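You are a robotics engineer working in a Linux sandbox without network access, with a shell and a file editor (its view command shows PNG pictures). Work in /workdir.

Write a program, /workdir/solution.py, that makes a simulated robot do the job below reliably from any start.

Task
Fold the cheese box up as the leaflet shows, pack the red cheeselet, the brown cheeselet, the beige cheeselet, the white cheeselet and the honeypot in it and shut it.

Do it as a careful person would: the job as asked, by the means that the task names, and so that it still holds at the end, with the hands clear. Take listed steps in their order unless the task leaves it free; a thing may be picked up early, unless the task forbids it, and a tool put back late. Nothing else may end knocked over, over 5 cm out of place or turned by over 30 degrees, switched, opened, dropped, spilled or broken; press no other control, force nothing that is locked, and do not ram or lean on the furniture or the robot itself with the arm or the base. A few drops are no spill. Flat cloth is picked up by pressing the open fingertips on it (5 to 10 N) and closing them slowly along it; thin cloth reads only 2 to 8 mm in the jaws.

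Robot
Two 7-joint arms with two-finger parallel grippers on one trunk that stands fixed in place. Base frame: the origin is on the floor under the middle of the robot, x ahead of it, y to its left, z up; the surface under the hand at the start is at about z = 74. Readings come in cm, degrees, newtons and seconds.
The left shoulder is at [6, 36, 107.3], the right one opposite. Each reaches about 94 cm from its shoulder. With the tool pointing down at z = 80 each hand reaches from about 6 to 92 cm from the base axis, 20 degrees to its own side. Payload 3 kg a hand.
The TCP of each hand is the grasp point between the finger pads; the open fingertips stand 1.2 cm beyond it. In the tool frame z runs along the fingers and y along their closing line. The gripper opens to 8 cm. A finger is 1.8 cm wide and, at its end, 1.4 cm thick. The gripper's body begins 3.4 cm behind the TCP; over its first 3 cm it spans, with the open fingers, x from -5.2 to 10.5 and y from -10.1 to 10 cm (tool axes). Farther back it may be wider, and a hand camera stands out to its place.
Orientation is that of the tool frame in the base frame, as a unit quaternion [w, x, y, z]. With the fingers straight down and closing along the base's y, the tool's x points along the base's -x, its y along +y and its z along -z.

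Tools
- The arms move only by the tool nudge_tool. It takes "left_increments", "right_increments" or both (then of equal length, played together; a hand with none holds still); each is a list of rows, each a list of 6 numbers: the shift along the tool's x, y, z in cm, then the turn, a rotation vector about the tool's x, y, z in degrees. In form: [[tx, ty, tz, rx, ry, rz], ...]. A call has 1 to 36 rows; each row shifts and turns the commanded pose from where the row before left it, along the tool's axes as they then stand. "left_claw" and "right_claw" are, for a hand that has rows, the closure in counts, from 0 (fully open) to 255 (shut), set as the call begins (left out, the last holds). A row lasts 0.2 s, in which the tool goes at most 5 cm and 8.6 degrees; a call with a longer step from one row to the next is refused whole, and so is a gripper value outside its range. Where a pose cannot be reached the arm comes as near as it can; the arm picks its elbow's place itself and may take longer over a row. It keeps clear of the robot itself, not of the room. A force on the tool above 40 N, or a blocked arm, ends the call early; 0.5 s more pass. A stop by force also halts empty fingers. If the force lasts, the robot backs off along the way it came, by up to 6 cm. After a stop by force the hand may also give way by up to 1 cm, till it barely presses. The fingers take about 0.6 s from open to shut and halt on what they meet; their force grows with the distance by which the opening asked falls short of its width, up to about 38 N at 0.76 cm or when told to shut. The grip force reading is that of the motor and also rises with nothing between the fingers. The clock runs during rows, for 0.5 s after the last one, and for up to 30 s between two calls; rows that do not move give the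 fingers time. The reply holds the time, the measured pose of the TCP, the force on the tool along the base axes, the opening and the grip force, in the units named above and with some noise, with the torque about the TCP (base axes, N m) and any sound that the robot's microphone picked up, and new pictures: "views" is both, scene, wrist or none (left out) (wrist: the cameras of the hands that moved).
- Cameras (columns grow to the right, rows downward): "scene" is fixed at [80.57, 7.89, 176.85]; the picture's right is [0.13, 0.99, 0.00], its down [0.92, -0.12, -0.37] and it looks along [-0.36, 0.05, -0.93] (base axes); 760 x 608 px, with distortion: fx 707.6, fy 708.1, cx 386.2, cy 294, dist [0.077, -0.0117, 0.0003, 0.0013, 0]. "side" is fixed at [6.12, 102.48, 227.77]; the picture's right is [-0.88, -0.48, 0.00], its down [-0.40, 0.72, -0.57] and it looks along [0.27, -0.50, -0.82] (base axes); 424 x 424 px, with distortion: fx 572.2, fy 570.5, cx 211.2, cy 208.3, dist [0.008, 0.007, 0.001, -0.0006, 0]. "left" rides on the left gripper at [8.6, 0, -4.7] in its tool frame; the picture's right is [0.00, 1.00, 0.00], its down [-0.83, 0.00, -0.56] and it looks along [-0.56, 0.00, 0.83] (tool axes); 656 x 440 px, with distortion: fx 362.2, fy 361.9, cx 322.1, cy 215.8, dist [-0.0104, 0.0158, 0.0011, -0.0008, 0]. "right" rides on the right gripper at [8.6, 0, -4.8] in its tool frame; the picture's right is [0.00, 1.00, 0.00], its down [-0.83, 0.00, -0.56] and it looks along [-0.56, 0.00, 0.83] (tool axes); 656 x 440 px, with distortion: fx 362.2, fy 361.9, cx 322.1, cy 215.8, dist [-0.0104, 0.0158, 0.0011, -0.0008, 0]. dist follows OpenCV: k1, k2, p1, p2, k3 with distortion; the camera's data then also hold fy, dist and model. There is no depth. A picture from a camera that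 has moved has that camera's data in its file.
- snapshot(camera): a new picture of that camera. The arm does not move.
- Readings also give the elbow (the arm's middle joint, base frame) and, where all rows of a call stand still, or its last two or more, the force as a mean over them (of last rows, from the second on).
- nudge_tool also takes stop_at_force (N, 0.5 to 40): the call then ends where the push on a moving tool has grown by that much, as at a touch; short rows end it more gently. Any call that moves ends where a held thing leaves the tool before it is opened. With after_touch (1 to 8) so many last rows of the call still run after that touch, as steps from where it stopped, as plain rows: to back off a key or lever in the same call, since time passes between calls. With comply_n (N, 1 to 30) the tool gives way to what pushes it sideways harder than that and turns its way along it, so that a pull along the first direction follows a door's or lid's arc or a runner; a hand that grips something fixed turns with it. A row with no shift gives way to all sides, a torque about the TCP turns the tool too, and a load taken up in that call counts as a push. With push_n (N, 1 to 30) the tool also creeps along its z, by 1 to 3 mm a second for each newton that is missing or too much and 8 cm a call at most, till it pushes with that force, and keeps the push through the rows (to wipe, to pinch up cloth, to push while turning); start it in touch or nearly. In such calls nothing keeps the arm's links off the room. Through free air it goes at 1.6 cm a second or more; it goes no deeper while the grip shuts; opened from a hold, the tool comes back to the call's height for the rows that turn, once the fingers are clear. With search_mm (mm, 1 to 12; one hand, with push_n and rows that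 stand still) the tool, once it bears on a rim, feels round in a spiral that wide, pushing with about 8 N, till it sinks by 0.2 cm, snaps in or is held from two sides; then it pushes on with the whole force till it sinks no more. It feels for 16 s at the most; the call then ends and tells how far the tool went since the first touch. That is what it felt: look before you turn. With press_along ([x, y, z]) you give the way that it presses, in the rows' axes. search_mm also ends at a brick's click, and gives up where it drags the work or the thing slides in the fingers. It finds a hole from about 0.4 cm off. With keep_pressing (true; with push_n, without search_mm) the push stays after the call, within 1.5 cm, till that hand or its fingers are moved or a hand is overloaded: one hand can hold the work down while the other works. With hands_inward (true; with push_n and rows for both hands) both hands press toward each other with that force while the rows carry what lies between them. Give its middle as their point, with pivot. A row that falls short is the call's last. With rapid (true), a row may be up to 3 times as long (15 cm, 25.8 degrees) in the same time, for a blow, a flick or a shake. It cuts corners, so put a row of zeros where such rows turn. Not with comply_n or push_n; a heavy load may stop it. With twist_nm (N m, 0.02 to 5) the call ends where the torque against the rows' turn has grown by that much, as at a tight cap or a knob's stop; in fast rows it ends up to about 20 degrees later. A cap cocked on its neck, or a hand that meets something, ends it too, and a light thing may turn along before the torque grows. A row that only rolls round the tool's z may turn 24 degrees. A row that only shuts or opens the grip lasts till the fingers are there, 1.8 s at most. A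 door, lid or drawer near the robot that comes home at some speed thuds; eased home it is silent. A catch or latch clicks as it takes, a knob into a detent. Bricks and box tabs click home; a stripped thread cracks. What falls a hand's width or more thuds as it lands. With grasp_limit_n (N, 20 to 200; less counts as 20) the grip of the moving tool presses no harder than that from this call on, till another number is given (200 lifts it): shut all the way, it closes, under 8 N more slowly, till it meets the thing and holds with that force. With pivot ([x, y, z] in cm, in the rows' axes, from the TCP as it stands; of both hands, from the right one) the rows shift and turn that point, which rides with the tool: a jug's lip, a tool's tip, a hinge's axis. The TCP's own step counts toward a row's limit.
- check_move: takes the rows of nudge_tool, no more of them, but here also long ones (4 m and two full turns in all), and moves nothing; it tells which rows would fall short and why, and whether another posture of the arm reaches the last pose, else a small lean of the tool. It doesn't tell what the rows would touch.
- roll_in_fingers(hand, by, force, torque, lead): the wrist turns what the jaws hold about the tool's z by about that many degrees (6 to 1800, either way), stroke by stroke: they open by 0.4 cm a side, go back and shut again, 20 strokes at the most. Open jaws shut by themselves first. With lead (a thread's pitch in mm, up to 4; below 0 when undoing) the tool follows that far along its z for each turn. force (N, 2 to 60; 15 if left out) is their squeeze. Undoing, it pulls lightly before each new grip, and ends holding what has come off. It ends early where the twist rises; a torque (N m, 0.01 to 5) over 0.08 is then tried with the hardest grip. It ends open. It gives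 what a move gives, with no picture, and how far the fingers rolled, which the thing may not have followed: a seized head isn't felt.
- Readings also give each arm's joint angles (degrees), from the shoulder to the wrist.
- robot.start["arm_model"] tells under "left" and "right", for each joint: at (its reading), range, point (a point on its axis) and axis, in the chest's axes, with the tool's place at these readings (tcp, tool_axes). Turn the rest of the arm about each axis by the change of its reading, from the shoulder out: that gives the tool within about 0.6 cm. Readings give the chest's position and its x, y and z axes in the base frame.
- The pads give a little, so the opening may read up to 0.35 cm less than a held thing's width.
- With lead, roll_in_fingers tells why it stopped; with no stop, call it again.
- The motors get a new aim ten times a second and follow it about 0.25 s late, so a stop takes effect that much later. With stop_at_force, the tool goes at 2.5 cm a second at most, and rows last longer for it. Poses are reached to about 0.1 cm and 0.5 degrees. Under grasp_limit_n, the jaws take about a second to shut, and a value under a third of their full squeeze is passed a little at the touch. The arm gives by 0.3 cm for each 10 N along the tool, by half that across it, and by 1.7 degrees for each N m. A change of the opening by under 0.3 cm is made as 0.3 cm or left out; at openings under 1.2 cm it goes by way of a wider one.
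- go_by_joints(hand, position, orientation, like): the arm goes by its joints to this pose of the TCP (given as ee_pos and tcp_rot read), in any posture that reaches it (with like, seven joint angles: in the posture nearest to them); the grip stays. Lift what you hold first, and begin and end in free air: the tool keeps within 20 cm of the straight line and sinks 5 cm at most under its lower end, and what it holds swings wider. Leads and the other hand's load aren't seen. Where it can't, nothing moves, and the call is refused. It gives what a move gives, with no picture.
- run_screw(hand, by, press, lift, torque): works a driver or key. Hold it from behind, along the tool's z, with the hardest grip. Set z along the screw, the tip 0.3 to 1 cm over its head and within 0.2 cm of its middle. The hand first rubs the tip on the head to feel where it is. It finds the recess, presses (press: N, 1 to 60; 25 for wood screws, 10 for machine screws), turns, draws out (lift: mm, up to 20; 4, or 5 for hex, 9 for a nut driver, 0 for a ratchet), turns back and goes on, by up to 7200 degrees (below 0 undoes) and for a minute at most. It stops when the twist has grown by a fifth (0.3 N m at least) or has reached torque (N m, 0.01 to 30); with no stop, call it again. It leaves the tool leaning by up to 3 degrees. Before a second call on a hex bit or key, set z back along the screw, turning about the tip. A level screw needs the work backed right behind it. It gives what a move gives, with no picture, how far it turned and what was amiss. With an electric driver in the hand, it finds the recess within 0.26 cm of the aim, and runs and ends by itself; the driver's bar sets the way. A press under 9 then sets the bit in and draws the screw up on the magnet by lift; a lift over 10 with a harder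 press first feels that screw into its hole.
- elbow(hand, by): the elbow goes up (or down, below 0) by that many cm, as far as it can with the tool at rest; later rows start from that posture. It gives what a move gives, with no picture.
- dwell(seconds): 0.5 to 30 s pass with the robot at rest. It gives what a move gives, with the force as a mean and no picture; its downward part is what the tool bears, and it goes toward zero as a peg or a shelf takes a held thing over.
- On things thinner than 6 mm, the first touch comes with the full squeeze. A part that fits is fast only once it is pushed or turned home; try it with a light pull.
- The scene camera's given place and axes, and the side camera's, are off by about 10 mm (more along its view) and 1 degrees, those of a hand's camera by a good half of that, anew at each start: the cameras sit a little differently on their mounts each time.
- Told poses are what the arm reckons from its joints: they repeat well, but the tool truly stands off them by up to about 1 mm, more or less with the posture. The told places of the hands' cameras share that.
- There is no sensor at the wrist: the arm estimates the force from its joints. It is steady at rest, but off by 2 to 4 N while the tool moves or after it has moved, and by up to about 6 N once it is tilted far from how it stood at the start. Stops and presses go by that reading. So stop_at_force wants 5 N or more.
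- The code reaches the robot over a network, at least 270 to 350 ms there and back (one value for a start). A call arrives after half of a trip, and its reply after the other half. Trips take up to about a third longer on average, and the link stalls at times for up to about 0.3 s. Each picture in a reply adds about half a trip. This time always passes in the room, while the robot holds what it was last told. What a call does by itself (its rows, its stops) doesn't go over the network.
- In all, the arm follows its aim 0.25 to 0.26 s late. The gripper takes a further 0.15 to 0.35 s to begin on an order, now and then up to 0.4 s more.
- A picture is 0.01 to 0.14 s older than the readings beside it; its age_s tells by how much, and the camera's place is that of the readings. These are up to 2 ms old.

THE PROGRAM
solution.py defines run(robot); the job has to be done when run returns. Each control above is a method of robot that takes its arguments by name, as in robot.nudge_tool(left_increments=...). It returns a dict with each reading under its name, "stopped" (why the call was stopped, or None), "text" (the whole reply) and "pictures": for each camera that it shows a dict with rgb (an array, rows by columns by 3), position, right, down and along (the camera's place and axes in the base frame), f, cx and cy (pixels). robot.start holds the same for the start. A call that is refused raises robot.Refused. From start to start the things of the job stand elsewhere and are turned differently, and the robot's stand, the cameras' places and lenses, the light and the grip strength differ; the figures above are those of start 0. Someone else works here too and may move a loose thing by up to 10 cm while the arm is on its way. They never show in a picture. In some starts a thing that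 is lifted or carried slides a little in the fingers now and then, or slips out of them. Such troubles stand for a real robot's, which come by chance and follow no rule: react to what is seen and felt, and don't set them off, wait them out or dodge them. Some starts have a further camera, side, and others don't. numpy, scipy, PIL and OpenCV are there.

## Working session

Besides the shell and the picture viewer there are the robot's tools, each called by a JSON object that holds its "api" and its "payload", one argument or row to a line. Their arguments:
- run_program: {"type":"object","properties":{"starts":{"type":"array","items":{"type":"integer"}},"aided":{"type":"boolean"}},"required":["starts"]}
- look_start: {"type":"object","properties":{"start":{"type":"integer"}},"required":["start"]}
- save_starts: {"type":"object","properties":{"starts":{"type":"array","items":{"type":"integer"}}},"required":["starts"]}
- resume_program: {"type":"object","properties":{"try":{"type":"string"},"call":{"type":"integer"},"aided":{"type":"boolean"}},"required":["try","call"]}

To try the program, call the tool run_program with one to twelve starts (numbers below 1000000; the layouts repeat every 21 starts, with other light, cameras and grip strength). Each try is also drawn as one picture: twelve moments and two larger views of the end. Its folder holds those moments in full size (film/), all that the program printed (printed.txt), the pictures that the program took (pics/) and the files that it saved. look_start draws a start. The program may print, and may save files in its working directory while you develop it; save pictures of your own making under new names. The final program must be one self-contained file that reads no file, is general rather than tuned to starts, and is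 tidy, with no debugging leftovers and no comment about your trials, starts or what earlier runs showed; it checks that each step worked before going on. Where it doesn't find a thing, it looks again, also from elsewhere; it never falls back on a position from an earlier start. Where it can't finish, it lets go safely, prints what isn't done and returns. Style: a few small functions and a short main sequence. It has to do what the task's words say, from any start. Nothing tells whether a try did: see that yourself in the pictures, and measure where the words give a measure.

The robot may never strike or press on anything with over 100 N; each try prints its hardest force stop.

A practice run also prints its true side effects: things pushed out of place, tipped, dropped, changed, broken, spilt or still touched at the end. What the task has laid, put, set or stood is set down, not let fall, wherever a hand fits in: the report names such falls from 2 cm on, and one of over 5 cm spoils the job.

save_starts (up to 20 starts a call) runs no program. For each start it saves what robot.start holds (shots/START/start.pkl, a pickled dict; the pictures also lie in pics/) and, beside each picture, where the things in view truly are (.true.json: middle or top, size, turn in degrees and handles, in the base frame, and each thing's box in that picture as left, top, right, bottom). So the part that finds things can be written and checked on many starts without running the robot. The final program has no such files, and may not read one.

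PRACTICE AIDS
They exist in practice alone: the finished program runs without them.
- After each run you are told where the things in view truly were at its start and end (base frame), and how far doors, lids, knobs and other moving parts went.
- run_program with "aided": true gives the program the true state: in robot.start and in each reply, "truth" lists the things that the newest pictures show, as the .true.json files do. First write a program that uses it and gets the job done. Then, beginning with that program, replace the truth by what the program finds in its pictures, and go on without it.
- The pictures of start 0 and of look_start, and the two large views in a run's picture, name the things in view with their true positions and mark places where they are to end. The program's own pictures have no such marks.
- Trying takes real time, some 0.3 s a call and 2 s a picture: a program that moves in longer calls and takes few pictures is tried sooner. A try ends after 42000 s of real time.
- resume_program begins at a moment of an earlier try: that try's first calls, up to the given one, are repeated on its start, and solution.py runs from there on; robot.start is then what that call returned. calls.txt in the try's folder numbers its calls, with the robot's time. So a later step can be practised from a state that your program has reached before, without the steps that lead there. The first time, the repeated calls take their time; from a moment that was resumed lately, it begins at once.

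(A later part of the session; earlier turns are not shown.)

```bash
cd /workdir && cat dev/fold.py
```

```text
CARD = 0.3
FINGER = 1.38
STILL = [[0.0] * 6]


def hold(hand, box, at, camera, force=14, gap=8, lean=0):
    hand.reach(box.tool([at[0], at[1], 1.0], camera, -sin(lean) * camera - cos(lean) * UP), gap=gap, height=7)
    if not hand.feel(-1.5 * UP):
        raise Failed("no card")
    hand.play(STILL * 4, push_n=force, keep_pressing=True)
    for _ in range(2):
        give = hand.rows([(hand.aim[0] + hand.force * [0.02, 0.02, 0], hand.aim[1])], 1)
        hand.play(give + STILL * 2, push_n=force, keep_pressing=True)
    hand.pressing = True


def lift_edge(hand, box, hinge, out, width, camera, top, preload, gap=0, wait=0, height=0, back=True):
    finger = 0.9 if abs(camera @ out) > 0.5 else FINGER + gap / 2
    start = hinge + (width + finger + 0.7) * out
    hand.reach(box.tool(start + 0.6 * UP, camera), gap=gap, height=7)
    hand.feel(-1.1 * UP)
    floor = hand.tip()[2]
    hand.shift(0.1 * UP)
    o = box.axes @ out
    hand.feel(-1.6 * o)
    log('RES off %.2f' % ((box.local(hand.tip()) - hinge) @ out - finger - width))
    p, r = hand.aim
    p = p + (floor - hand.tip()[2]) * UP
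    at = lambda a, preload: (p - width * o - height * UP + turn(np.cross(o, UP), a) @ ((width - preload) * o + height * UP), r)
    hand.move(at(0, preload), step=0.2)
    step = min(3, 25 / width)
    hand.move(*[at(a, preload) for a in (*span(step, 10, step), *span(12, top, 3))])
    if wait:
        hand.robot.dwell(seconds=wait)
    TR(hand, 'lifted')
    if not back:
        return
    hand.move(*[at(a, preload * (2 * a / top - 1) * 2 - preload) for a in span(top, top * 0.5, 3)])
    hand.shift(1.2 * o + 0.6 * UP, step=0.5)


def lever(holder, lifter, box, side, hinge, held, lifted, width, wait=0, gap=8, open=0, height=0):
    hold(holder, box, (side * held[0], held[1]), side * U, gap=gap)
    lift_edge(lifter, box, np.array([side * hinge, lifted, 0]), -side * U, width, lifter.outward, 55, 0.3 + 0.2 * height, wait=wait, gap=open, height=height)
    holder.aim, holder.pressing = holder.pose, False
    holder.shift(2.4 * UP, step=0.2)
    holder.rise(7)
    TR(holder, 'rest')


def fold_over(hand, box, hinge, out, width, camera, goal, wait, start=22, gap=0):
    finger = 0.9 if abs(camera @ out) > 0.5 else FINGER + gap / 2
    lap = min(width * sin(start) - 0.15, 1.6)
    def at(angle, lead=0.0):
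        radius = width - 1.1 * (angle > 90)
        drop = np.interp(angle, [60, 90], [lap, 1.1]) * (angle <= 90)
        reach = radius * cos(angle) + CARD / 2 * sin(angle) + finger - lead
        height = radius * sin(angle) + CARD / 2 * (1 - cos(angle)) - drop
        return box.tool(hinge + reach * out + max(height, 0.15) * UP, camera)
    hand.reach(at(start, -1.0), gap=gap, height=7)
    hand.move(at(start, 0.45), *[at(a, 0.45) for a in span(start, 50, 4)], step=0.4); TR(hand, '50')
    hand.move(*[at(a, np.interp(a, [60, 130], [0.45, 0])) for a in span(55, goal, 5)])
    if wait:
        hand.robot.dwell(seconds=wait)
    TR(hand, 'over')
    hand.move(*[at(a) for a in span(goal, 90, 8)], at(60))
    hand.rise(7)
    TR(hand, 'rest')


def turn_ear(hand, box, side, end, goal, wait=0, start=0, give=0.7):
    def at(angle):
        corner = np.array([(8.65 + give * min(1, (angle / 110) ** 2)) * side, 8.8 * end, np.interp(angle, [0, 24], [1.8, 3.4])])
        along = np.array([-side * sin(angle), end * cos(angle), 0])
        normal = np.array([side * cos(angle), end * sin(angle), 0])
        off = FINGER * abs(cos(angle)) + 0.9 * abs(sin(angle)) + CARD / 2
        return box.tool(corner + 4.2 * along + off * normal, -V)
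    p, r = at(start)
    hand.reach((p + 2.5 * box.axes @ (side * cos(start) * U + end * sin(start) * V), r), gap=0, height=7)
    hand.move(*[at(a) for a in (*span(start, start + 24, 4), *span(start + 30, goal, 6))], step=0.6)
    if wait:
        hand.robot.dwell(seconds=wait)
    TR(hand, 'ear over')
    hand.move(*[at(a) for a in span(goal, 60, 10)])
    hand.rise(7)
    TR(hand, 'ear rest')


def roll_front(F, K, box):
    hold(K, box, (0, 13.2), -U)
    lift_edge(F, box, -9.15 * V, -V, 10.3, -U, 60, 0.4, gap=3.3)
    at = lambda v, z: box.tool([0, v - 1.65 - FINGER, z], -U)
    up = lambda a: at(-9.15 - 10.2 * cos(a), 10.2 * sin(a) - 0.95)
    over = lambda a: at(-8.8 + 3.9 * sin(a), 5.3 + 3.9 * cos(a))
    F.move(at(-20.4, 2.5), *[up(a) for a in span(20, 96, 4)]); TR(F, '96')
    F.move(*[over(a) for a in span(10, 90, 5)]); TR(F, 'over')
    for back in (75, 60, 75):
        F.move(at(-4.9, 4.8), step=0.15)
        F.move(*[over(a) for a in (*span(90, back, 5), *span(back, 90, 5))]); TR(F, 'pumped')
    F.move(at(-4.9, 4.8), at(-5, 4.2), at(-5, 1.6), step=0.2, stop_at_force=20); TR(F, 'down')
    log('RES call', F.robot.n)


def latch_front(F, K, box):
    K.rise(13)
    lean = lambda v, z, a: box.tool([0, v, z], -U, V * sin(a) - U * sin(4) - UP)
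    G = lambda t: (log('RES', t, F.gap, F.reply[F.name + '_grasp_force']), TR(F, t))
    F.move(lean(-8.4, 1.2, 0), gap=2.2, step=0.2); G('2.2')
    F.move(lean(-8.7, 1.2, 0), gap=0, step=0.2); G('shut')
    for a in (8, -3, 8, -3):
        F.move(*[lean(-8.8, 1.2, x) for x in (a / 3, a * 2 / 3, a, a)]); G(a)
    F.move(lean(-8.8, 1.2, 0))
    F.grip(4); G('open')
    F.rise(7)
    F.grip(0)
    F.feel(-2.5 * UP, force=15)
    F.play(STILL * 4, push_n=20); TR(F, 'pressed')
    F.pressing = True
    F.rise(7)


def tip_tray(F, K, box, side, top=56, wait=15):
    """Crease the wing on this side: K holds it down while F tips the box about its hinge."""
    p, r = box.tool([-side * 4.5, -8.8, 3.0], -U, side * sin(15) * U - cos(15) * UP)
    F.reach((p + 3.5 * UP, r), gap=3, height=7)
    F.move((p, r), step=1)
    F.grip(0); log('RES grip', F.gap)
    hold(K, box, (side * 10.9, 23.8), side * U, gap=7, lean=8)
    pivot = box.point([side * 8.2, 0, CARD / 2])
    def at(a):
        spin = turn(np.cross(-side * box.axes @ U, UP), a)
        return pivot + spin @ (p - pivot + 0.6 * sin(a) / cos(a) * UP), spin @ r
    F.move(*[at(a) for a in span(0, top, 1.7)])
    F.robot.dwell(seconds=wait)
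    TR(K, 'tipped')
    F.move(*[at(a) for a in span(top, 24, 3)])
    K.rise(7)
    F.move(*[at(a) for a in span(24, 0, 3)])
    F.grip(3)
    F.rise(7)
    TR(K, 'rest')


def lid_end(wall, lid):
    return np.array([0, 9.15 + 4.91 * cos(wall) + 17.31 * cos(wall + lid), 0.15 + 4.91 * sin(wall) + 17.31 * sin(wall + lid)])


def press_wall(F, box, lean=35, force=16):
    along = sin(lean) * V - cos(lean) * UP
    tip = np.array([0, -8.8, 5.3]) - 0.9 * (cos(lean) * V + sin(lean) * UP) * -1
    F.reach(box.tool(tip + 1.2 * UP, -V, along), gap=6, height=9)
    F.feel(-2 * UP)
    F.play(STILL * 4, push_n=force, keep_pressing=True, press_along=(-UP @ F.aim[1]).tolist())
    F.pressing = True


def stand_lid(K, box, top=90, wait=10):
    """Crease the back wall: the tray is tipped about that hinge while the table bears the lid."""
    p, r = box.tool([0, -8.8, 3.0], -U)
    K.reach((p + 3.5 * UP, r), gap=3, height=9)
    K.move((p, r), step=1)
    K.grip(0); log('RES grip', K.gap)
    pivot = box.point([0, 9.15, CARD / 2])
    def at(a):
        spin = turn(-box.axes @ U, a)
        return pivot + spin @ (p - pivot) + 0.2 * min(1, a / 10) * UP, spin @ r
    for a in (30, 60, top):
        K.move(*[at(x) for x in span(a - 30, a, 3)]); truth(K.robot, ('scene', 'left'), a)
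    K.robot.dwell(seconds=wait)
    K.move(*[at(a) for a in span(top, 0, 3)])
    K.grip(3)
    K.rise(9)


def ray(a): return cos(a) * V + sin(a) * UP


def crease_flap(K, box, end, slope, top=98):
    """Pinch the flap at the lid's end and turn it about its hinge."""
    at = lambda a, off=1.1: box.tool(end + off * ray(slope + a), -U, -ray(slope + a))
    K.reach(at(0, 6), gap=5, height=end[2] + 8)
    K.move(at(0), step=1)
    K.grip(0); log('RES grip', K.gap)
    for a in (50, top):
        K.move(*[at(x) for x in span(a - 48, a, 4)]); truth(K.robot, ('scene', 'right'), a)
    K.move(*[at(a) for a in span(top, 54, 4)])
    K.grip(4)
    K.move(at(54, 6))


def edge_pose(box, point, shaft, side):
    """Pose that puts the fingertips' edge away from the camera on this point; side is the camera's way along v."""
    camera = side * ray(shaft - 90)
    return box.tool(point + 0.9 * camera, camera, -ray(shaft))


def lower_lid(F, K, box, slope):
    def at(a):
        wall = np.interp(a, [slope, 100], [slope, 90]) if a > slope else a
        point = lid_end(wall, a - wall) - 2.5 * ray(a) + CARD / 2 * ray(a - 90)
        return edge_pose(box, point, min(a - 4, 50), 1)
    p, r = at(slope - 5)
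    K.reach((p - 6 * r[:, 2], r), gap=5, height=24)
    K.move((p, r), step=1.5)
    press_wall(F, box, force=12)
    K.move(*[at(a) for a in span(slope - 5, 132, 3)])
    F.aim, F.pressing = F.pose, False
    F.shift(1.0 * UP, step=0.5)
    F.shift(box.axes @ (-10 * V + 2 * UP))
    K.move(edge_pose(box, np.array([0, 1, 5.2 + 8.15 * np.tan(np.radians(19))]), 50, 1), step=0.6)


def pad_pose(box, point, lean=20, gap=5):
    """Pose that puts the pad edge of the finger farther from the lid on this point."""
    return box.tool(point + gap / 2 * ray(lean), -U, -ray(90 + lean))


def tuck_flap(F, K, box, end, slope):
    T = lambda tag: truth(K.robot, ('left', 'right'), tag)
    start = end + 2.3 * ray(slope) + CARD / 2 * ray(slope - 90)
    F.aim = F.pose
    F.move(pad_pose(box, start + [0, -11, 4]), gap=5)
    F.move(pad_pose(box, start + [0, 0, 2]), pad_pose(box, start - [0, 0, 0.4]), step=0.5)
    T('landed')
    K.shift(box.axes @ [0, 4, 1.5], step=1)
    K.move(edge_pose(box, np.array([0, 12, 10]), 80, 1), edge_pose(box, np.array([0, 11, 3.3]), 80, 1))
    K.move(edge_pose(box, np.array([0, 9.3, 3.3]), 80, 1), step=0.4)
    T('backed')
    def at(lid, flap):
        hinge = np.array([0, 9.35, 5.05]) + 17.31 * ray(180 - lid)
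        return pad_pose(box, hinge + 2.5 * ray(180 - lid + flap) + CARD / 2 * ray(90 - lid + flap))
    for f in (70, 85, 98):
        F.move(at(18, f), step=0.15); T(f)
    F.move(*[at(a, 98) for a in span(18, 14, 0.7)]); T(14)
    F.move(*[at(a, np.interp(a, [11, 14], [95, 98])) for a in span(14, 11, 0.7)]); T(11)
    F.shift(box.axes @ (-1.8 * V), step=0.3); T('free')
    K.shift(box.axes @ (3 * V)); K.park()
    F.feel(-4 * UP, force=10, step=0.3); T('pressed')
    F.shift(1.5 * UP, step=0.3); T('eased')
    F.rise(13); F.park(); truth(K.robot, ('scene', 'left', 'right'), 'let go')
    K.robot.dwell(seconds=30); K.robot.dwell(seconds=30); truth(K.robot, ('scene', 'left', 'right'), 'later')
```

```bash
cd /workdir && cat dev/exp.py && cat dev/dbg.py
```

```text
def tbox(robot,cams=('left','right'),s=1):
    T=truth(robot,cams,'box'); b=T['cheese box']; y=b['yaw']
    for l in T.values():
        if l['name'] in ('cheese box lid','cheese box back wall','cheese box lid flap') and l['pivot'][2]<74.4:
            d=np.array(l['pivot'][:2])-b['centre'][:2]; y2=np.degrees(np.arctan2(-d[0],d[1]))
            if abs(y2-y)<0.8 and np.linalg.norm(d)>13: y=y2
    FR[0]=Frame([*b['centre'][:2],74.0],[s*cos(y),s*sin(y),0],[-sin(y),cos(y),0]); return FR[0]
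def run(robot):
    global TR
    robot=Counted(robot,BASE)
    K,F=Hand(robot,'left'),Hand(robot,'right'); K.other,F.other=F,K
    for h in (K,F): h.pressing=h.force[2]>8
    K.outward,F.outward=V,-V; K.home,F.home=50,-30
    TR=lambda h,tag:truth(robot,[h.name],tag)
    def sides(box):
        F.spread(); K.spread()
        lever(F,K,box,-1,8.65,(11.9,-3.2),7,22.15,wait=15)
        K.rise(7)
        lever(K,F,tbox(robot),1,8.65,(11.9,3.2),-7,21.8,wait=15,height=1.7)
    def walls(box):
        F.rise(7); K.park(7)
        hold(F,box,(0,-18.3),-V)
        for s in (1,-1): fold_over(K,box,np.array([s*8.65,-3,0]),s*U,4.85,V,142,25)
    def ears(box):
        F.rise(7)
        hold(K,box,(0,28.5),V)
        for s in (-1,1): turn_ear(F,tbox(robot),s,1,140)
        K.rise(7); F.park(7)
        hold(K,tbox(robot),(0,17),V)
        for s in (1,-1): turn_ear(F,tbox(robot),s,-1,140)
    def front(box):
        K.rise(7); F.park(7); K.spread(); F.spread()
        roll_front(F,K,box); latch_front(F,K,box)
    def touch(box):
        F.rise(7); K.park(); F.park(); K.spread(); F.spread()
        hold(K,tbox(robot),(0,27),V)
        for s in (-1,1): turn_ear(F,tbox(robot),s,1,165,5,start=70,give=0.1)
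    def wings(box):
        K.park(); F.park(); K.spread(); F.spread()
        for s in (1,-1): tip_tray(F,K,tbox(robot),s)
    def over(box):
        K.park(); F.park(); K.spread(); F.spread()
        hold(F,tbox(robot),(0,13.2),-U)
        for s in (1,-1): fold_over(K,tbox(robot),np.array([s*8.2,28.3,0]),s*U,3.85,V,165,3)
    def lid():
        box=tbox(robot,('scene','left','right')); T=truth(robot,('scene','left','right'),'lid')
        end=box.local(T['cheese box lid flap']['pivot'])*[0,1,1]
        mid=box.local(T['cheese box lid flap']['centre'])-end; 
        log('RES end',end,'dir',np.degrees(np.arctan2(mid[2],mid[1])))
        return box,end,np.degrees(np.arctan2(mid[2],mid[1]))%360
    def back(box):
        K.park(); F.park(); K.spread(); F.spread()
        stand_lid(K,tbox(robot),wait=20)
        K.rise(24); K.park(24)
    def flap(box):
        crease_flap(K,*lid())
        K.rise(24); K.park(24)
    def lower(box):
        box,end,_=lid()
        lower_lid(F,K,box,np.degrees(np.arctan2(end[2]-0.15,end[1]-9.15)))
    def tuck(box):
        tuck_flap(F,K,*lid())
    def probe(box):
        def at(lid, flap):
            hinge = np.array([0, 9.15, 5.05]) + 17.31 * ray(180 - lid)
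            return edge_pose(box, hinge + 2.5 * ray(180 - lid + flap) + CARD / 2 * ray(90 - lid + flap), 108, -1)
        for f in range(56,108,4):
            F.move(at(18,f),step=0.1); T=truth(robot,('right','left'),f)
            b=T['cheese box lid flap']; e=F.tip()-0.9*F.pose[1][:,0]-b['pivot']; d=np.array(b['centre'])-b['pivot']; d/=np.linalg.norm(d)
            log('RES rho %.2f off %.2f'%(e@d,np.cross(e,d)@box.axes[:,0]))
    for k,stage in list(enumerate((sides,walls,ears,front,touch,wings,over,back,flap,lower,tuck,probe)))[FIRST:LASTS+1]:
        log('RES STAGE',k,stage.__name__,'call',robot.n)
        stage(tbox(robot,('scene',) if k==0 else ('left','right')) if k else FR.__setitem__(0,Frame([51.5,5.8,74.0],[cos(2.5),sin(2.5),0],[-sin(2.5),cos(2.5),0])) or FR[0])
        for h in (K,F): k<9 and h.rise(7)
    log('RES END call',robot.n)
    truth(robot,['scene','left','right'],'end')
BASE,FIRST,LASTS=376,9,10
np.set_printoptions(precision=2,suppress=True,linewidth=200)
LOG=open('log.txt','w',buffering=1)
def log(*a): print(*a,file=LOG)
FR=[None]
NCALL=[0]
def odd(r): return [l for l in r['text'].split('\n') if not l.startswith(('time','left_','right_','chest','stops so far','left joints','right joints','stopped','STOP','taken','truth','picture')) and l.strip() and 'pics/' not in l and not (r['stopped'] and r['stopped'][:30] in l)] or ''
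_play=Hand.play
def play(self,rows,gap=None,**o):
    aim=self.aim
    ok=_play(self,rows,gap,**o)
    fr=FR[0]
    loc=(lambda p:fr.local(p)) if fr else (lambda p:p)
    ax=fr.axes if fr else np.eye(3)
    log('t%.1f'%self.reply['time'],self.name[0].upper(),len(rows),'tip',loc(self.tip()),'err',(self.pose[0]-aim[0])@ax,'r%.1f'%np.degrees(Rotation.from_matrix(self.pose[1].T@aim[1]).magnitude()),'F',self.force@ax,'g%.2f'%self.gap,'E',np.array(self.reply[self.name+'_elbow']).round().astype(int),'oF',np.array(self.reply[('left' if self.name=='right' else 'right')+'_ft_force'])@ax,('STOP '+self.reply['stopped'][11:75] if self.reply['stopped'] else ''),odd(self.reply))
    if "limit" in (self.reply["stopped"] or ""): raise Failed(self.reply["stopped"])
    return ok
Hand.play=play
SHORT=lambda n:'LID' if n[11:]=='lid' else 'FLAP' if 'flap' in n else ''.join(w[0] for w in n[11:].split()).upper()
def truth(robot,cams=('scene',),tag=''):
    T={}
    for c in cams:
        r=robot.snapshot(camera=c)
        if odd(r): log('RES snap',str(odd(r))[:200])
        for t in r.get('truth',[]): T[t['name']]=t
    b=T.get('cheese box',{})
    log('   TRUTH',tag,b.get('centre'),b.get('yaw'),b.get('tilt'),' '.join('%s=%.1f'%(SHORT(n),t['now']) for n,t in sorted(T.items()) if 'now' in t))
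    return T

def _pts(p,r):
    B=[(-3,3,-10.1,10.1,-10.5,-3.4),(-5.2,10.5,-2.6,2.6,-9,-3.4),(-5.5,5.5,-5.5,5.5,-25,-10.5)]
    return B,p,r
def clearance(a,b):
    best=99
    for (B1,p1,r1),(B2,p2,r2) in ((_pts(*a),_pts(*b)),(_pts(*b),_pts(*a))):
        P=np.array([[x,y,z] for c in B1 for x in np.linspace(c[0],c[1],5) for y in np.linspace(c[2],c[3],7) for z in np.linspace(c[4],c[5],4)])
        Q=(P@r1.T+p1-p2)@r2
        for c in B2:
            lo,hi=np.array(c[0::2]),np.array(c[1::2])
            best=min(best,np.linalg.norm(np.maximum(0,np.maximum(lo-Q,Q-hi)),axis=1).min())
    return best
_rows=Hand.rows
def rows(self,poses,step):
    o='left' if self.name=='right' else 'right'
    rp=LAST[0] or self.reply
    w,x,y,z=rp[o+'_tcp_rot']; other=np.array(rp[o+'_ee_pos']),Rotation.from_quat([x,y,z,w]).as_matrix()
    prev=self.aim; m=99
    for q in poses:
        if min(np.linalg.norm(q[0]-other[0]),np.linalg.norm(prev[0]-other[0]))<45:
            n=int(np.linalg.norm(q[0]-prev[0])/2.5)+1
            m=min([m]+[clearance((prev[0]+(q[0]-prev[0])*(i+1)/n,q[1]),other) for i in range(n)])
        prev=q
    if m<1.5: log('RES CLEARANCE %.1f'%m,self.name,FR[0].local(poses[-1][0]))
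    if m<0.05: raise Failed('hands would touch')
    return _rows(self,poses,step)
Hand.rows=rows
LAST=[None]
_read=Hand.read
def read(self,reply):
    LAST[0]=reply; _read(self,reply)
Hand.read=read
class Counted:
    def __init__(self,r,n): self.r,self.n,self.start,self.Refused=r,n,r.start,r.Refused
    def __getattr__(self,k):
        f=getattr(self.r,k)
        def g(*a,**o):
            self.n+=1; return f(*a,**o)
        return g
```

```bash
cd /workdir && cat dev/vis.py dev/mont.py dev/arm.py dev/guard.py dev/top.py dev/m dev/e2 dev/c2 dev/cl; ls runs | tail -70 | tr '\n' ' '; ls runs/065_start15 runs/065_start15/pics | head -60; nproc; free -g; python3 -c "import cv2,scipy,numpy;print(cv2.__version__,scipy.__version__,numpy.__version__)"; pip list 2>/dev/null | head -50
```

```text
import cv2,numpy as np,json
def loadpic(p):
    d=json.load(open(p.replace('.png','.json'))); d['rgb']=cv2.imread(p)[:,:,::-1].copy(); return d
def project(c,P):
    P=np.asarray(P,float)-np.array(c['position'])
    z=P@np.array(c['along']); x=P@np.array(c['right'])/z; y=P@np.array(c['down'])/z
    k1,k2,p1,p2,k3=c.get('dist',[0]*5); r2=x*x+y*y; g=1+r2*(k1+r2*(k2+r2*k3))
    return np.stack([c['cx']+c['f']*(x*g+2*p1*x*y+p2*(r2+2*x*x)),c['cy']+c.get('fy',c['f'])*(y*g+p1*(r2+2*y*y)+2*p2*x*y)],-1)
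def rect(c,o,yaw,ur,vr,s,z=74.3):
    u,v=np.meshgrid(np.arange(ur[0],ur[1],1/s),np.arange(vr[1],vr[0],-1/s))
    a=np.radians(yaw)
    P=np.stack([o[0]+u*np.cos(a)-v*np.sin(a),o[1]+u*np.sin(a)+v*np.cos(a),0*u+z],-1)
    m=project(c,P).astype(np.float32)
    return cv2.remap(c['rgb'],m[...,0],m[...,1],cv2.INTER_LINEAR)
import cv2,numpy as np,sys,pickle
def mont(ims,cols,scale=1.0):
    h=max(i.shape[0] for i in ims); w=max(i.shape[1] for i in ims)
    rows=(len(ims)+cols-1)//cols
    o=np.zeros((rows*h,cols*w,3),np.uint8)
    for k,i in enumerate(ims):
        o[(k//cols)*h:(k//cols)*h+i.shape[0],(k%cols)*w:(k%cols)*w+i.shape[1]]=i
    return cv2.resize(o,None,fx=scale,fy=scale,interpolation=cv2.INTER_AREA)
if __name__=='__main__':
    for a in range(0,20,6):
        ims=[]
        for s in range(a,min(a+6,20)):
            d=pickle.load(open(f'shots/{s}/start.pkl','rb'))
            im=d['pictures']['scene']['rgb'][:,:,::-1].copy()
            cv2.putText(im,str(s),(10,30),0,1,(0,255,255),2)
            ims.append(im)
        cv2.imwrite(f'dev/m{a}.png',mont(ims,3,0.85))
import numpy as np,pickle
from scipy.spatial.transform import Rotation as Ro
from scipy.optimize import least_squares
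M=pickle.load(open('/workdir/shots/15/start.pkl','rb'))['arm_model']
CH=np.array([0,0,107.3])
def fk(h,q):
    m=M[h]; R=np.eye(3); t=np.zeros(3); P=[]
    for i in range(7):
        p=np.array(m['point'][i]); a=np.array(m['axis'][i])
        P.append(R@p+t+CH)
        r=Ro.from_rotvec(a*np.radians(q[i]-m['at'][i])).as_matrix()
        t=t+R@(p-r@p); R=R@r
    return R@np.array(m['tcp'])+t+CH,R@np.array(m['tool_axes']).T,np.array(P)
def swivel(h,P):
    s,e,w=P[0],P[3],P[4]; n=(w-s)/np.linalg.norm(w-s); up=np.array([0,0,1.])-n*n[2]; up/=np.linalg.norm(up)
    out=np.cross(up,n)*(1 if h=='left' else -1)
    return np.degrees(np.arctan2((e-s)@out,(e-s)@up))
def ik(h,p,r,sw,q0):
    def f(q):
        a,b,P=fk(h,q); return np.r_[a-p,np.degrees(Ro.from_matrix(b.T@r).as_rotvec())*.3,(swivel(h,P)-sw)*.3]
    lo,hi=np.array(M[h]['range']).T
    s=least_squares(f,q0,bounds=(lo,hi)); return s.x,s.cost
def down(cam):
    x=np.array(cam,float); z=np.array([0,0,-1.]); return np.column_stack([x,np.cross(z,x),z])
if __name__=='__main__':
    np.set_printoptions(precision=0,suppress=True,linewidth=200)
    for h,s in (('left',1),('right',-1)):
      for sw in (0,20,35,50):
        for p,c in (([50,28*s,92],[-1,0,0]),([50,28*s,92],[0,s,0]),([58,2*s,75.5],[1,0,0]),([68,2*s,75.5],[0,s,0]),([36,2*s,75.5],[0,s,0]),([46,2*s,75.5],[-1,0,0])):
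            q0=np.array([0,20,0,120,0,50,-90 if c[1] else (-170 if c[0]>0 else 0)],float)
            q0[0]=-sw*.8; q0[2]=sw
            q,e=ik(h,np.array(p),down(c),sw,q0); print(h,sw,p,c,q,'%.2f'%e,fk(h,q)[2][3])
      break
from arm import *
def R2(t): return np.array([[np.cos(np.radians(t)),-np.sin(np.radians(t)),0],[np.sin(np.radians(t)),np.cos(np.radians(t)),0],[0,0,1]])
def segs(h,tip,cam,sw):
    s=1 if h=='left' else -1
    a=np.degrees(np.arctan2(cam[1]*s,-cam[0])); a=a if a>-100 else a+360
    q,e=ik(h,np.array(tip)+[0,0,1.25],down(cam),sw,np.array([20-sw*.8,45,sw,120,-sw,40,np.clip(40+sw-a,-200,110)],float))
    p,r,P=fk(h,q); t=np.array(tip,float)
    L=lambda a,b:np.linspace(a,b,12)
    return dict(arm=np.r_[L(P[2],P[3]),L(P[3],P[4]),L(P[4],t+[0,0,22]),L(t+[0,0,15],t+[0,0,26])],hand=L(t+[0,0,8]-7*r[:,1],t+[0,0,8]+7*r[:,1]),e=e,E=P[3],q=q)
def dist(a,b): return np.linalg.norm(a[:,None]-b[None],axis=2).min()
def gap(A,B): return dist(A['arm'],B['arm']),min(dist(A['arm'],B['hand']),dist(A['hand'],B['arm']))
if __name__=='__main__':
    np.set_printoptions(precision=1,suppress=True,linewidth=200)
    U,V=np.eye(3)[:2]
    def case(o,th,l,lc,ls,r,rc,rs,tag=''):
        M=R2(th); o=np.array([*o,74.])
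        A=segs('left',o+M@l,M@lc,ls); B=segs('right',o+M@r,M@rc,rs)
        print(tag,np.array(gap(A,B)),A['E'].round(),B['E'].round(),'q7',A['q'][6].round(),B['q'][6].round(),'%.1f %.1f'%(A['e'],B['e']))
    o=(51.6,5.8)
    case(o,2.7,[5.5,26,.3],U,52,[-12.19,22.08,1.5],-U,-8,'blk1')
    case(o,2.7,[13.6,26,.8],U,55,[-5.5,22,.3],-U,15,'blk2')
    case(o,2.7,[5.5,26,.3],U,52,[-14.26,21.07,13],-V,18,'blk3')
    case(o,2.7,[4.5,2,.3],U,55,[-12.9,-2,3.6],-V,20,'ok1')
    case(o,2.7,[13,2.2,3.7],V,45,[-4.5,-2,.3],-U,20,'ok2')
    for th in (0,15,25):
      for x0 in (42,63):
        for y0 in (-11,11):
          for sw in (0,35):
            case((x0,y0),th,[6,2,.3],U,sw,[-11.7,-2,2.8],-V,sw,f'{th} {x0} {y0} {sw} a')
            case((x0,y0),th,[11.7,2,2.8],V,sw,[-6,-2,.3],-U,sw,f'{th} {x0} {y0} {sw} b')
import sys; sys.path.insert(0,'dev')
from vis import *; from mont import mont
import pickle
def top(n,cam='scene'):
    c=pickle.load(open(f'shots/{n}/start.pkl','rb'))['pictures'][cam]
    s=2.6
    im=rect(c,(0,0),-90,(-75,75),(0,125),s,74.0)[:,:,::-1].copy()
    for x in range(20,125,20):
        cv2.line(im,(0,int((125-x)*s)),(im.shape[1],int((125-x)*s)),(255,255,0),1); cv2.putText(im,str(x),(2,int((125-x)*s)-2),0,0.4,(0,255,255),1)
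    for y in (-40,0,40):
        cv2.line(im,(int((75-y)*s),0),(int((75-y)*s),im.shape[0]),(255,255,0),1)
    cv2.putText(im,str(n),(340,25),0,0.8,(0,255,255),2)
    return im
cv2.imwrite('dev/a.png',mont([top(n) for n in range(0,12)],4))
cv2.imwrite('dev/b.png',mont([top(n) for n in range(12,20)],4))
#!/usr/bin/env python3
import sys,glob,cv2
sys.path.insert(0,'/workdir/dev')
from mont import mont
run=sorted(glob.glob('/workdir/runs/%s*'%sys.argv[1]))[-1]
ims=[cv2.imread(glob.glob(f'{run}/pics/{n}*.png')[0]) for n in sys.argv[4:]]
for i,n in zip(ims,sys.argv[4:]): cv2.putText(i,n,(5,20),0,0.7,(0,255,255),2)
cv2.imwrite('/workdir/dev/v.png',mont(ims,int(sys.argv[2]),float(sys.argv[3])))
#!/bin/bash
/workdir/dev/ev | sed -E 's/ (FW|IW|WT|LFE|RFE|LS|RS)=[0-9.]+//g' | cut -c1-200
#!/bin/bash
/workdir/dev/cl 200 | sed -E 's/ (FW|IW|WT|LFE|RFE|LS|RS|LBE|RBE|LLW|RLW)=[0-9.]+//g; s/ g[0-9.]+//' | tr '\n' '~' | sed 's/~ TRUTH/ |/g' | tr '~' '\n' | cut -c1-190
#!/bin/bash
/workdir/dev/lg | sed -E 's/ E \[[^]]*\]//; s/ [A-Z]+=-?[01]\.[0-9]//g; s/STOP row.*limit.*/LIMIT/; s/STOP row[^[]*/STOP /; s/ err \[[^]]*\] r[0-9.]*//; s/  +/ /g; s/\[ /[/g' | cut -c1-${1:-130}
002_start18 003_start18 004_start15 005_start15 006_start15 007_start15 009_start15 010_start15 011_start15 012_start15 013_start15 014_start15 015_start15 016_start15 017_start15 018_start15 019_start15 020_start15 021_start15 022_start15 023_start15 024_start15 025_start15 026_start15 027_start15 028_start15 029_start15 030_start15 031_start15 032_start15 033_start15 034_start15 035_start15 036_start15 037_start15 038_start15 039_start15 040_start15 041_start15 042_start15 043_start15 044_start15 045_start15 046_start15 047_start15 048_start15 049_start15 050_start15 051_start15 052_start15 053_start15 054_start15 055_start15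 056_start15 057_start15 058_start15 059_start15 060_start15 061_start15 062_start15 063_start15 064_start15 065_start15 runs/065_start15:
calls.txt
film
film.png
log.txt
pics
printed.txt
solution.py

runs/065_start15/pics:
429_left.json
429_left.png
430_right.json
430_right.png
431_scene.json
431_scene.png
432_left.json
432_left.png
433_right.json
433_right.png
434_scene.json
434_scene.png
435_left.json
435_left.png
436_right.json
436_right.png
448_left.json
448_left.png
449_right.json
449_right.png
450_scene.json
450_scene.png
451_left.json
451_left.png
452_right.json
452_right.png
453_scene.json
453_scene.png
454_left.json
454_left.png
455_right.json
455_right.png
458_left.json
458_left.png
459_right.json
459_right.png
463_left.json
463_left.png
464_right.json
464_right.png
466_left.json
466_left.png
467_right.json
467_right.png
469_left.json
469_left.png
470_right.json
470_right.png
472_left.json
472_left.png
2
               total        used        free      shared  buff/cache   available
Mem:               3           0           3           0           0           3
Swap:              0           0           0
4.12.0 1.16.1 2.3.5
```

View /workdir/start0/pics/000_scene.png

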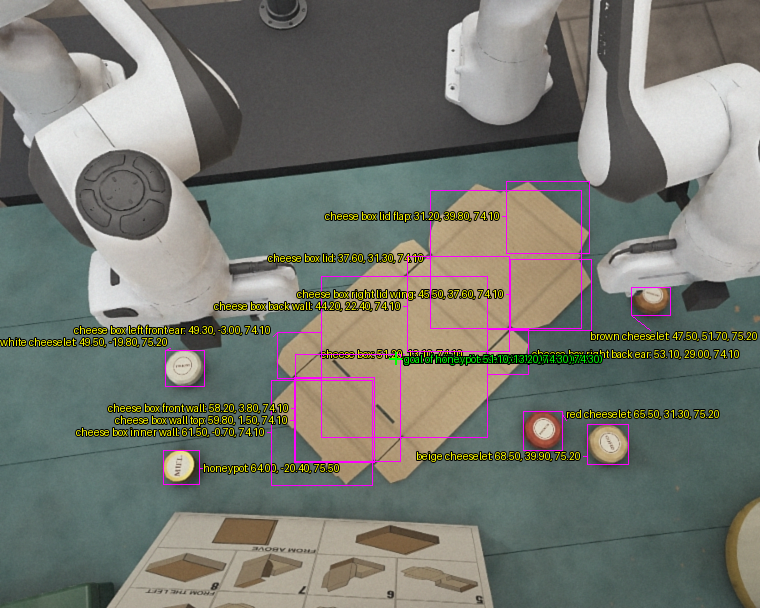

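View /workdir/dev/m0.png

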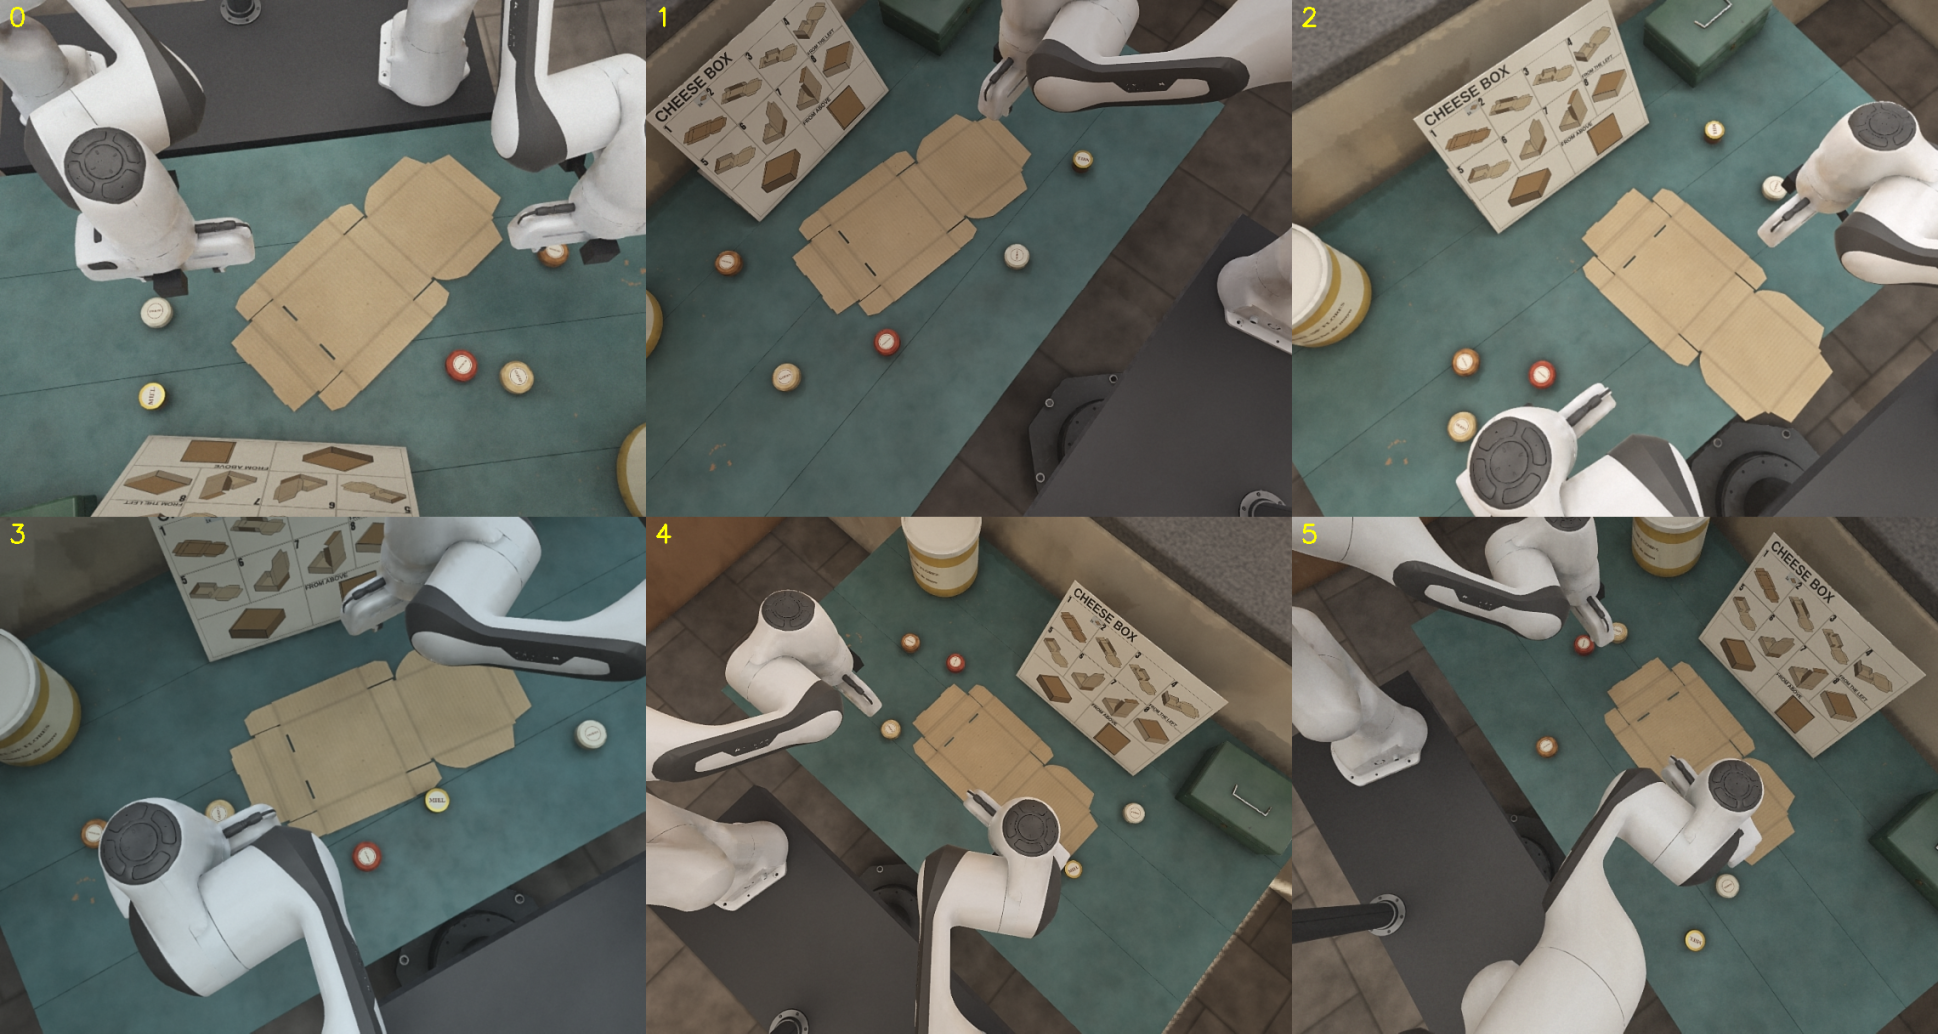

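```bash
cd /workdir && python3 - <<'E'
import json,glob
for n in range(20):
    T={}
    for f in glob.glob(f'shots/{n}/pics/*.true.json'):
        d=json.load(open(f))
        if n==0 and not T: print(json.dumps(d)[:900])
        L=d if isinstance(d,list) else d.get('things',d)
        for t in L: T[t['name']]=t
    g=lambda k:T[k].get('centre') or T[k].get('middle') or T[k].get('top')
    s=' '.join('%s(%.0f,%.0f)'%(k[:3],*g(k)[:2]) for k in T if not k.startswith('cheese box'))
    b=T['cheese box']
    print(n,'box',g('cheese box')[:2],b.get('yaw'),s)
E
```

```text
{"time_s": 0.0, "things": [{"name": "cheese box", "centre": [51.2, 13.1, 74.1], "size": [17.3, 18.3, 0.3], "yaw": 37.0, "tilt": 0, "foot_top_z": [74.0, 74.3], "box": [201, 198, 258, 250]}, {"name": "red cheeselet", "centre": [65.5, 31.3, 75.2], "size": [5.2, 5.2, 2.3], "yaw": 130.0, "tilt": 0, "foot_top_z": [74.0, 76.3]}, {"name": "cheese box inside", "top": [51.1, 13.2, 74.3], "size": [14.6, 14.6], "yaw": 37.0}, {"name": "brown cheeselet", "centre": [47.5, 51.7, 75.2], "size": [5.2, 5.2, 2.3], "yaw": -116.0, "tilt": 0, "foot_top_z": [74.0, 76.3], "box": [163, 316, 181, 335]}, {"name": "beige cheeselet", "centre": [68.5, 39.9, 75.2], "size": [5.2, 5.2, 2.3], "yaw": 14.0, "tilt": 0, "foot_top_z": [74.0, 76.3], "box": [124, 257, 129, 270]}, {"name": "white cheeselet", "centre": [49.5, -19.8, 75.2], "size": [5.2, 5.2, 2.3], "yaw": 89.0, "tilt": 0, "foot_top_z": [74.0, 76.3], "box": [268, 14
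0 box [51.2, 13.1] 37.0 red(66,31) bro(48,52) bei(68,40) whi(50,-20) hon(64,-20)
1 box [73.4, 0.7] 169.0 red(57,19) bro(94,27) bei(68,37) whi(48,-11) hon(50,-38)
2 box [61.6, -8.0] 98.0 red(62,26) bro(73,36) bei(64,43) whi(62,-37) hon(81,-35)
3 box [58.7, 12.5] 175.0 red(39,18) bro(66,59) bei(58,38) whi(39,-28) hon(42,3) box(92,4)
4 box [63.4, 10.8] 178.0 red(77,33) bro(73,47) bei(51,33) whi(77,-29) hon(55,-26)
5 box [63.0, -3.7] -179.0 red(57,29) bro(34,12) bei(66,27) whi(49,-39) hon(36,-44)
6 box [56.6, 7.7] 117.0 red(57,54) bro(41,32) bei(70,48) whi(48,-32) hon(61,-26) gre(92,-36)
7 box [61.2, 8.2] -165.0 red(42,-0) bro(90,23) bei(52,33) whi(70,-34) hon(60,-35)
8 box [65.2, 14.3] -174.0 red(86,23) bro(72,46) bei(89,33) whi(49,-16) hon(71,-34)
9 box [69.8, 7.5] 177.0 red(64,46) bro(42,34) bei(40,22) whi(44,-35) hon(60,-29)
10 box [57.8, 5.3] 133.0 red(69,46) bro(56,42) bei(70,31) whi(70,-38) hon(62,-25)
11 box [63.8, 6.3] -172.0 red(61,38) bro(70,33) bei(89,21) whi(52,-31) hon(70,-44)
12 box [64.5, 24.9] 96.0 red(52,48) bro(69,60) bei(68,46) whi(75,-18) hon(37,-10)
13 box [48.6, -4.4] -64.0 red(70,43) bro(46,25) bei(70,28) whi(69,-43) hon(54,-29)
14 box [63.0, 19.9] 120.0 red(56,40) bro(82,38) bei(48,52) whi(83,-38) hon(68,-23)
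15 box [51.5, 5.8] 3.0 red(45,48) bro(64,48) bei(75,32) whi(61,-24) hon(79,-23)
16 box [57.7, -15.8] -34.0 red(54,26) bro(66,24) bei(94,25) whi(77,-36) hon(71,-47)
17 box [66.1, 8.7] 164.0 red(69,39) bro(39,17) bei(52,45) whi(56,-32) hon(90,-31)
18 box [50.7, 10.7] 126.0 red(82,26) bro(63,37) bei(71,28) whi(58,-26) hon(69,-23) box(91,-8)
19 box [63.4, 24.0] 53.0 red(93,30) bro(89,49) bei(76,51) whi(82,-20) hon(55,-3)
```

```bash
cd /workdir && python3 dev/top.py; cat runs/065_start15/printed.txt | tail -30; tail -5 runs/065_start15/calls.txt
```

```text
448 1042.5 s snapshot
449 1043.0 s snapshot
450 1043.5 s snapshot
451 1044.0 s snapshot
452 1044.5 s snapshot
```

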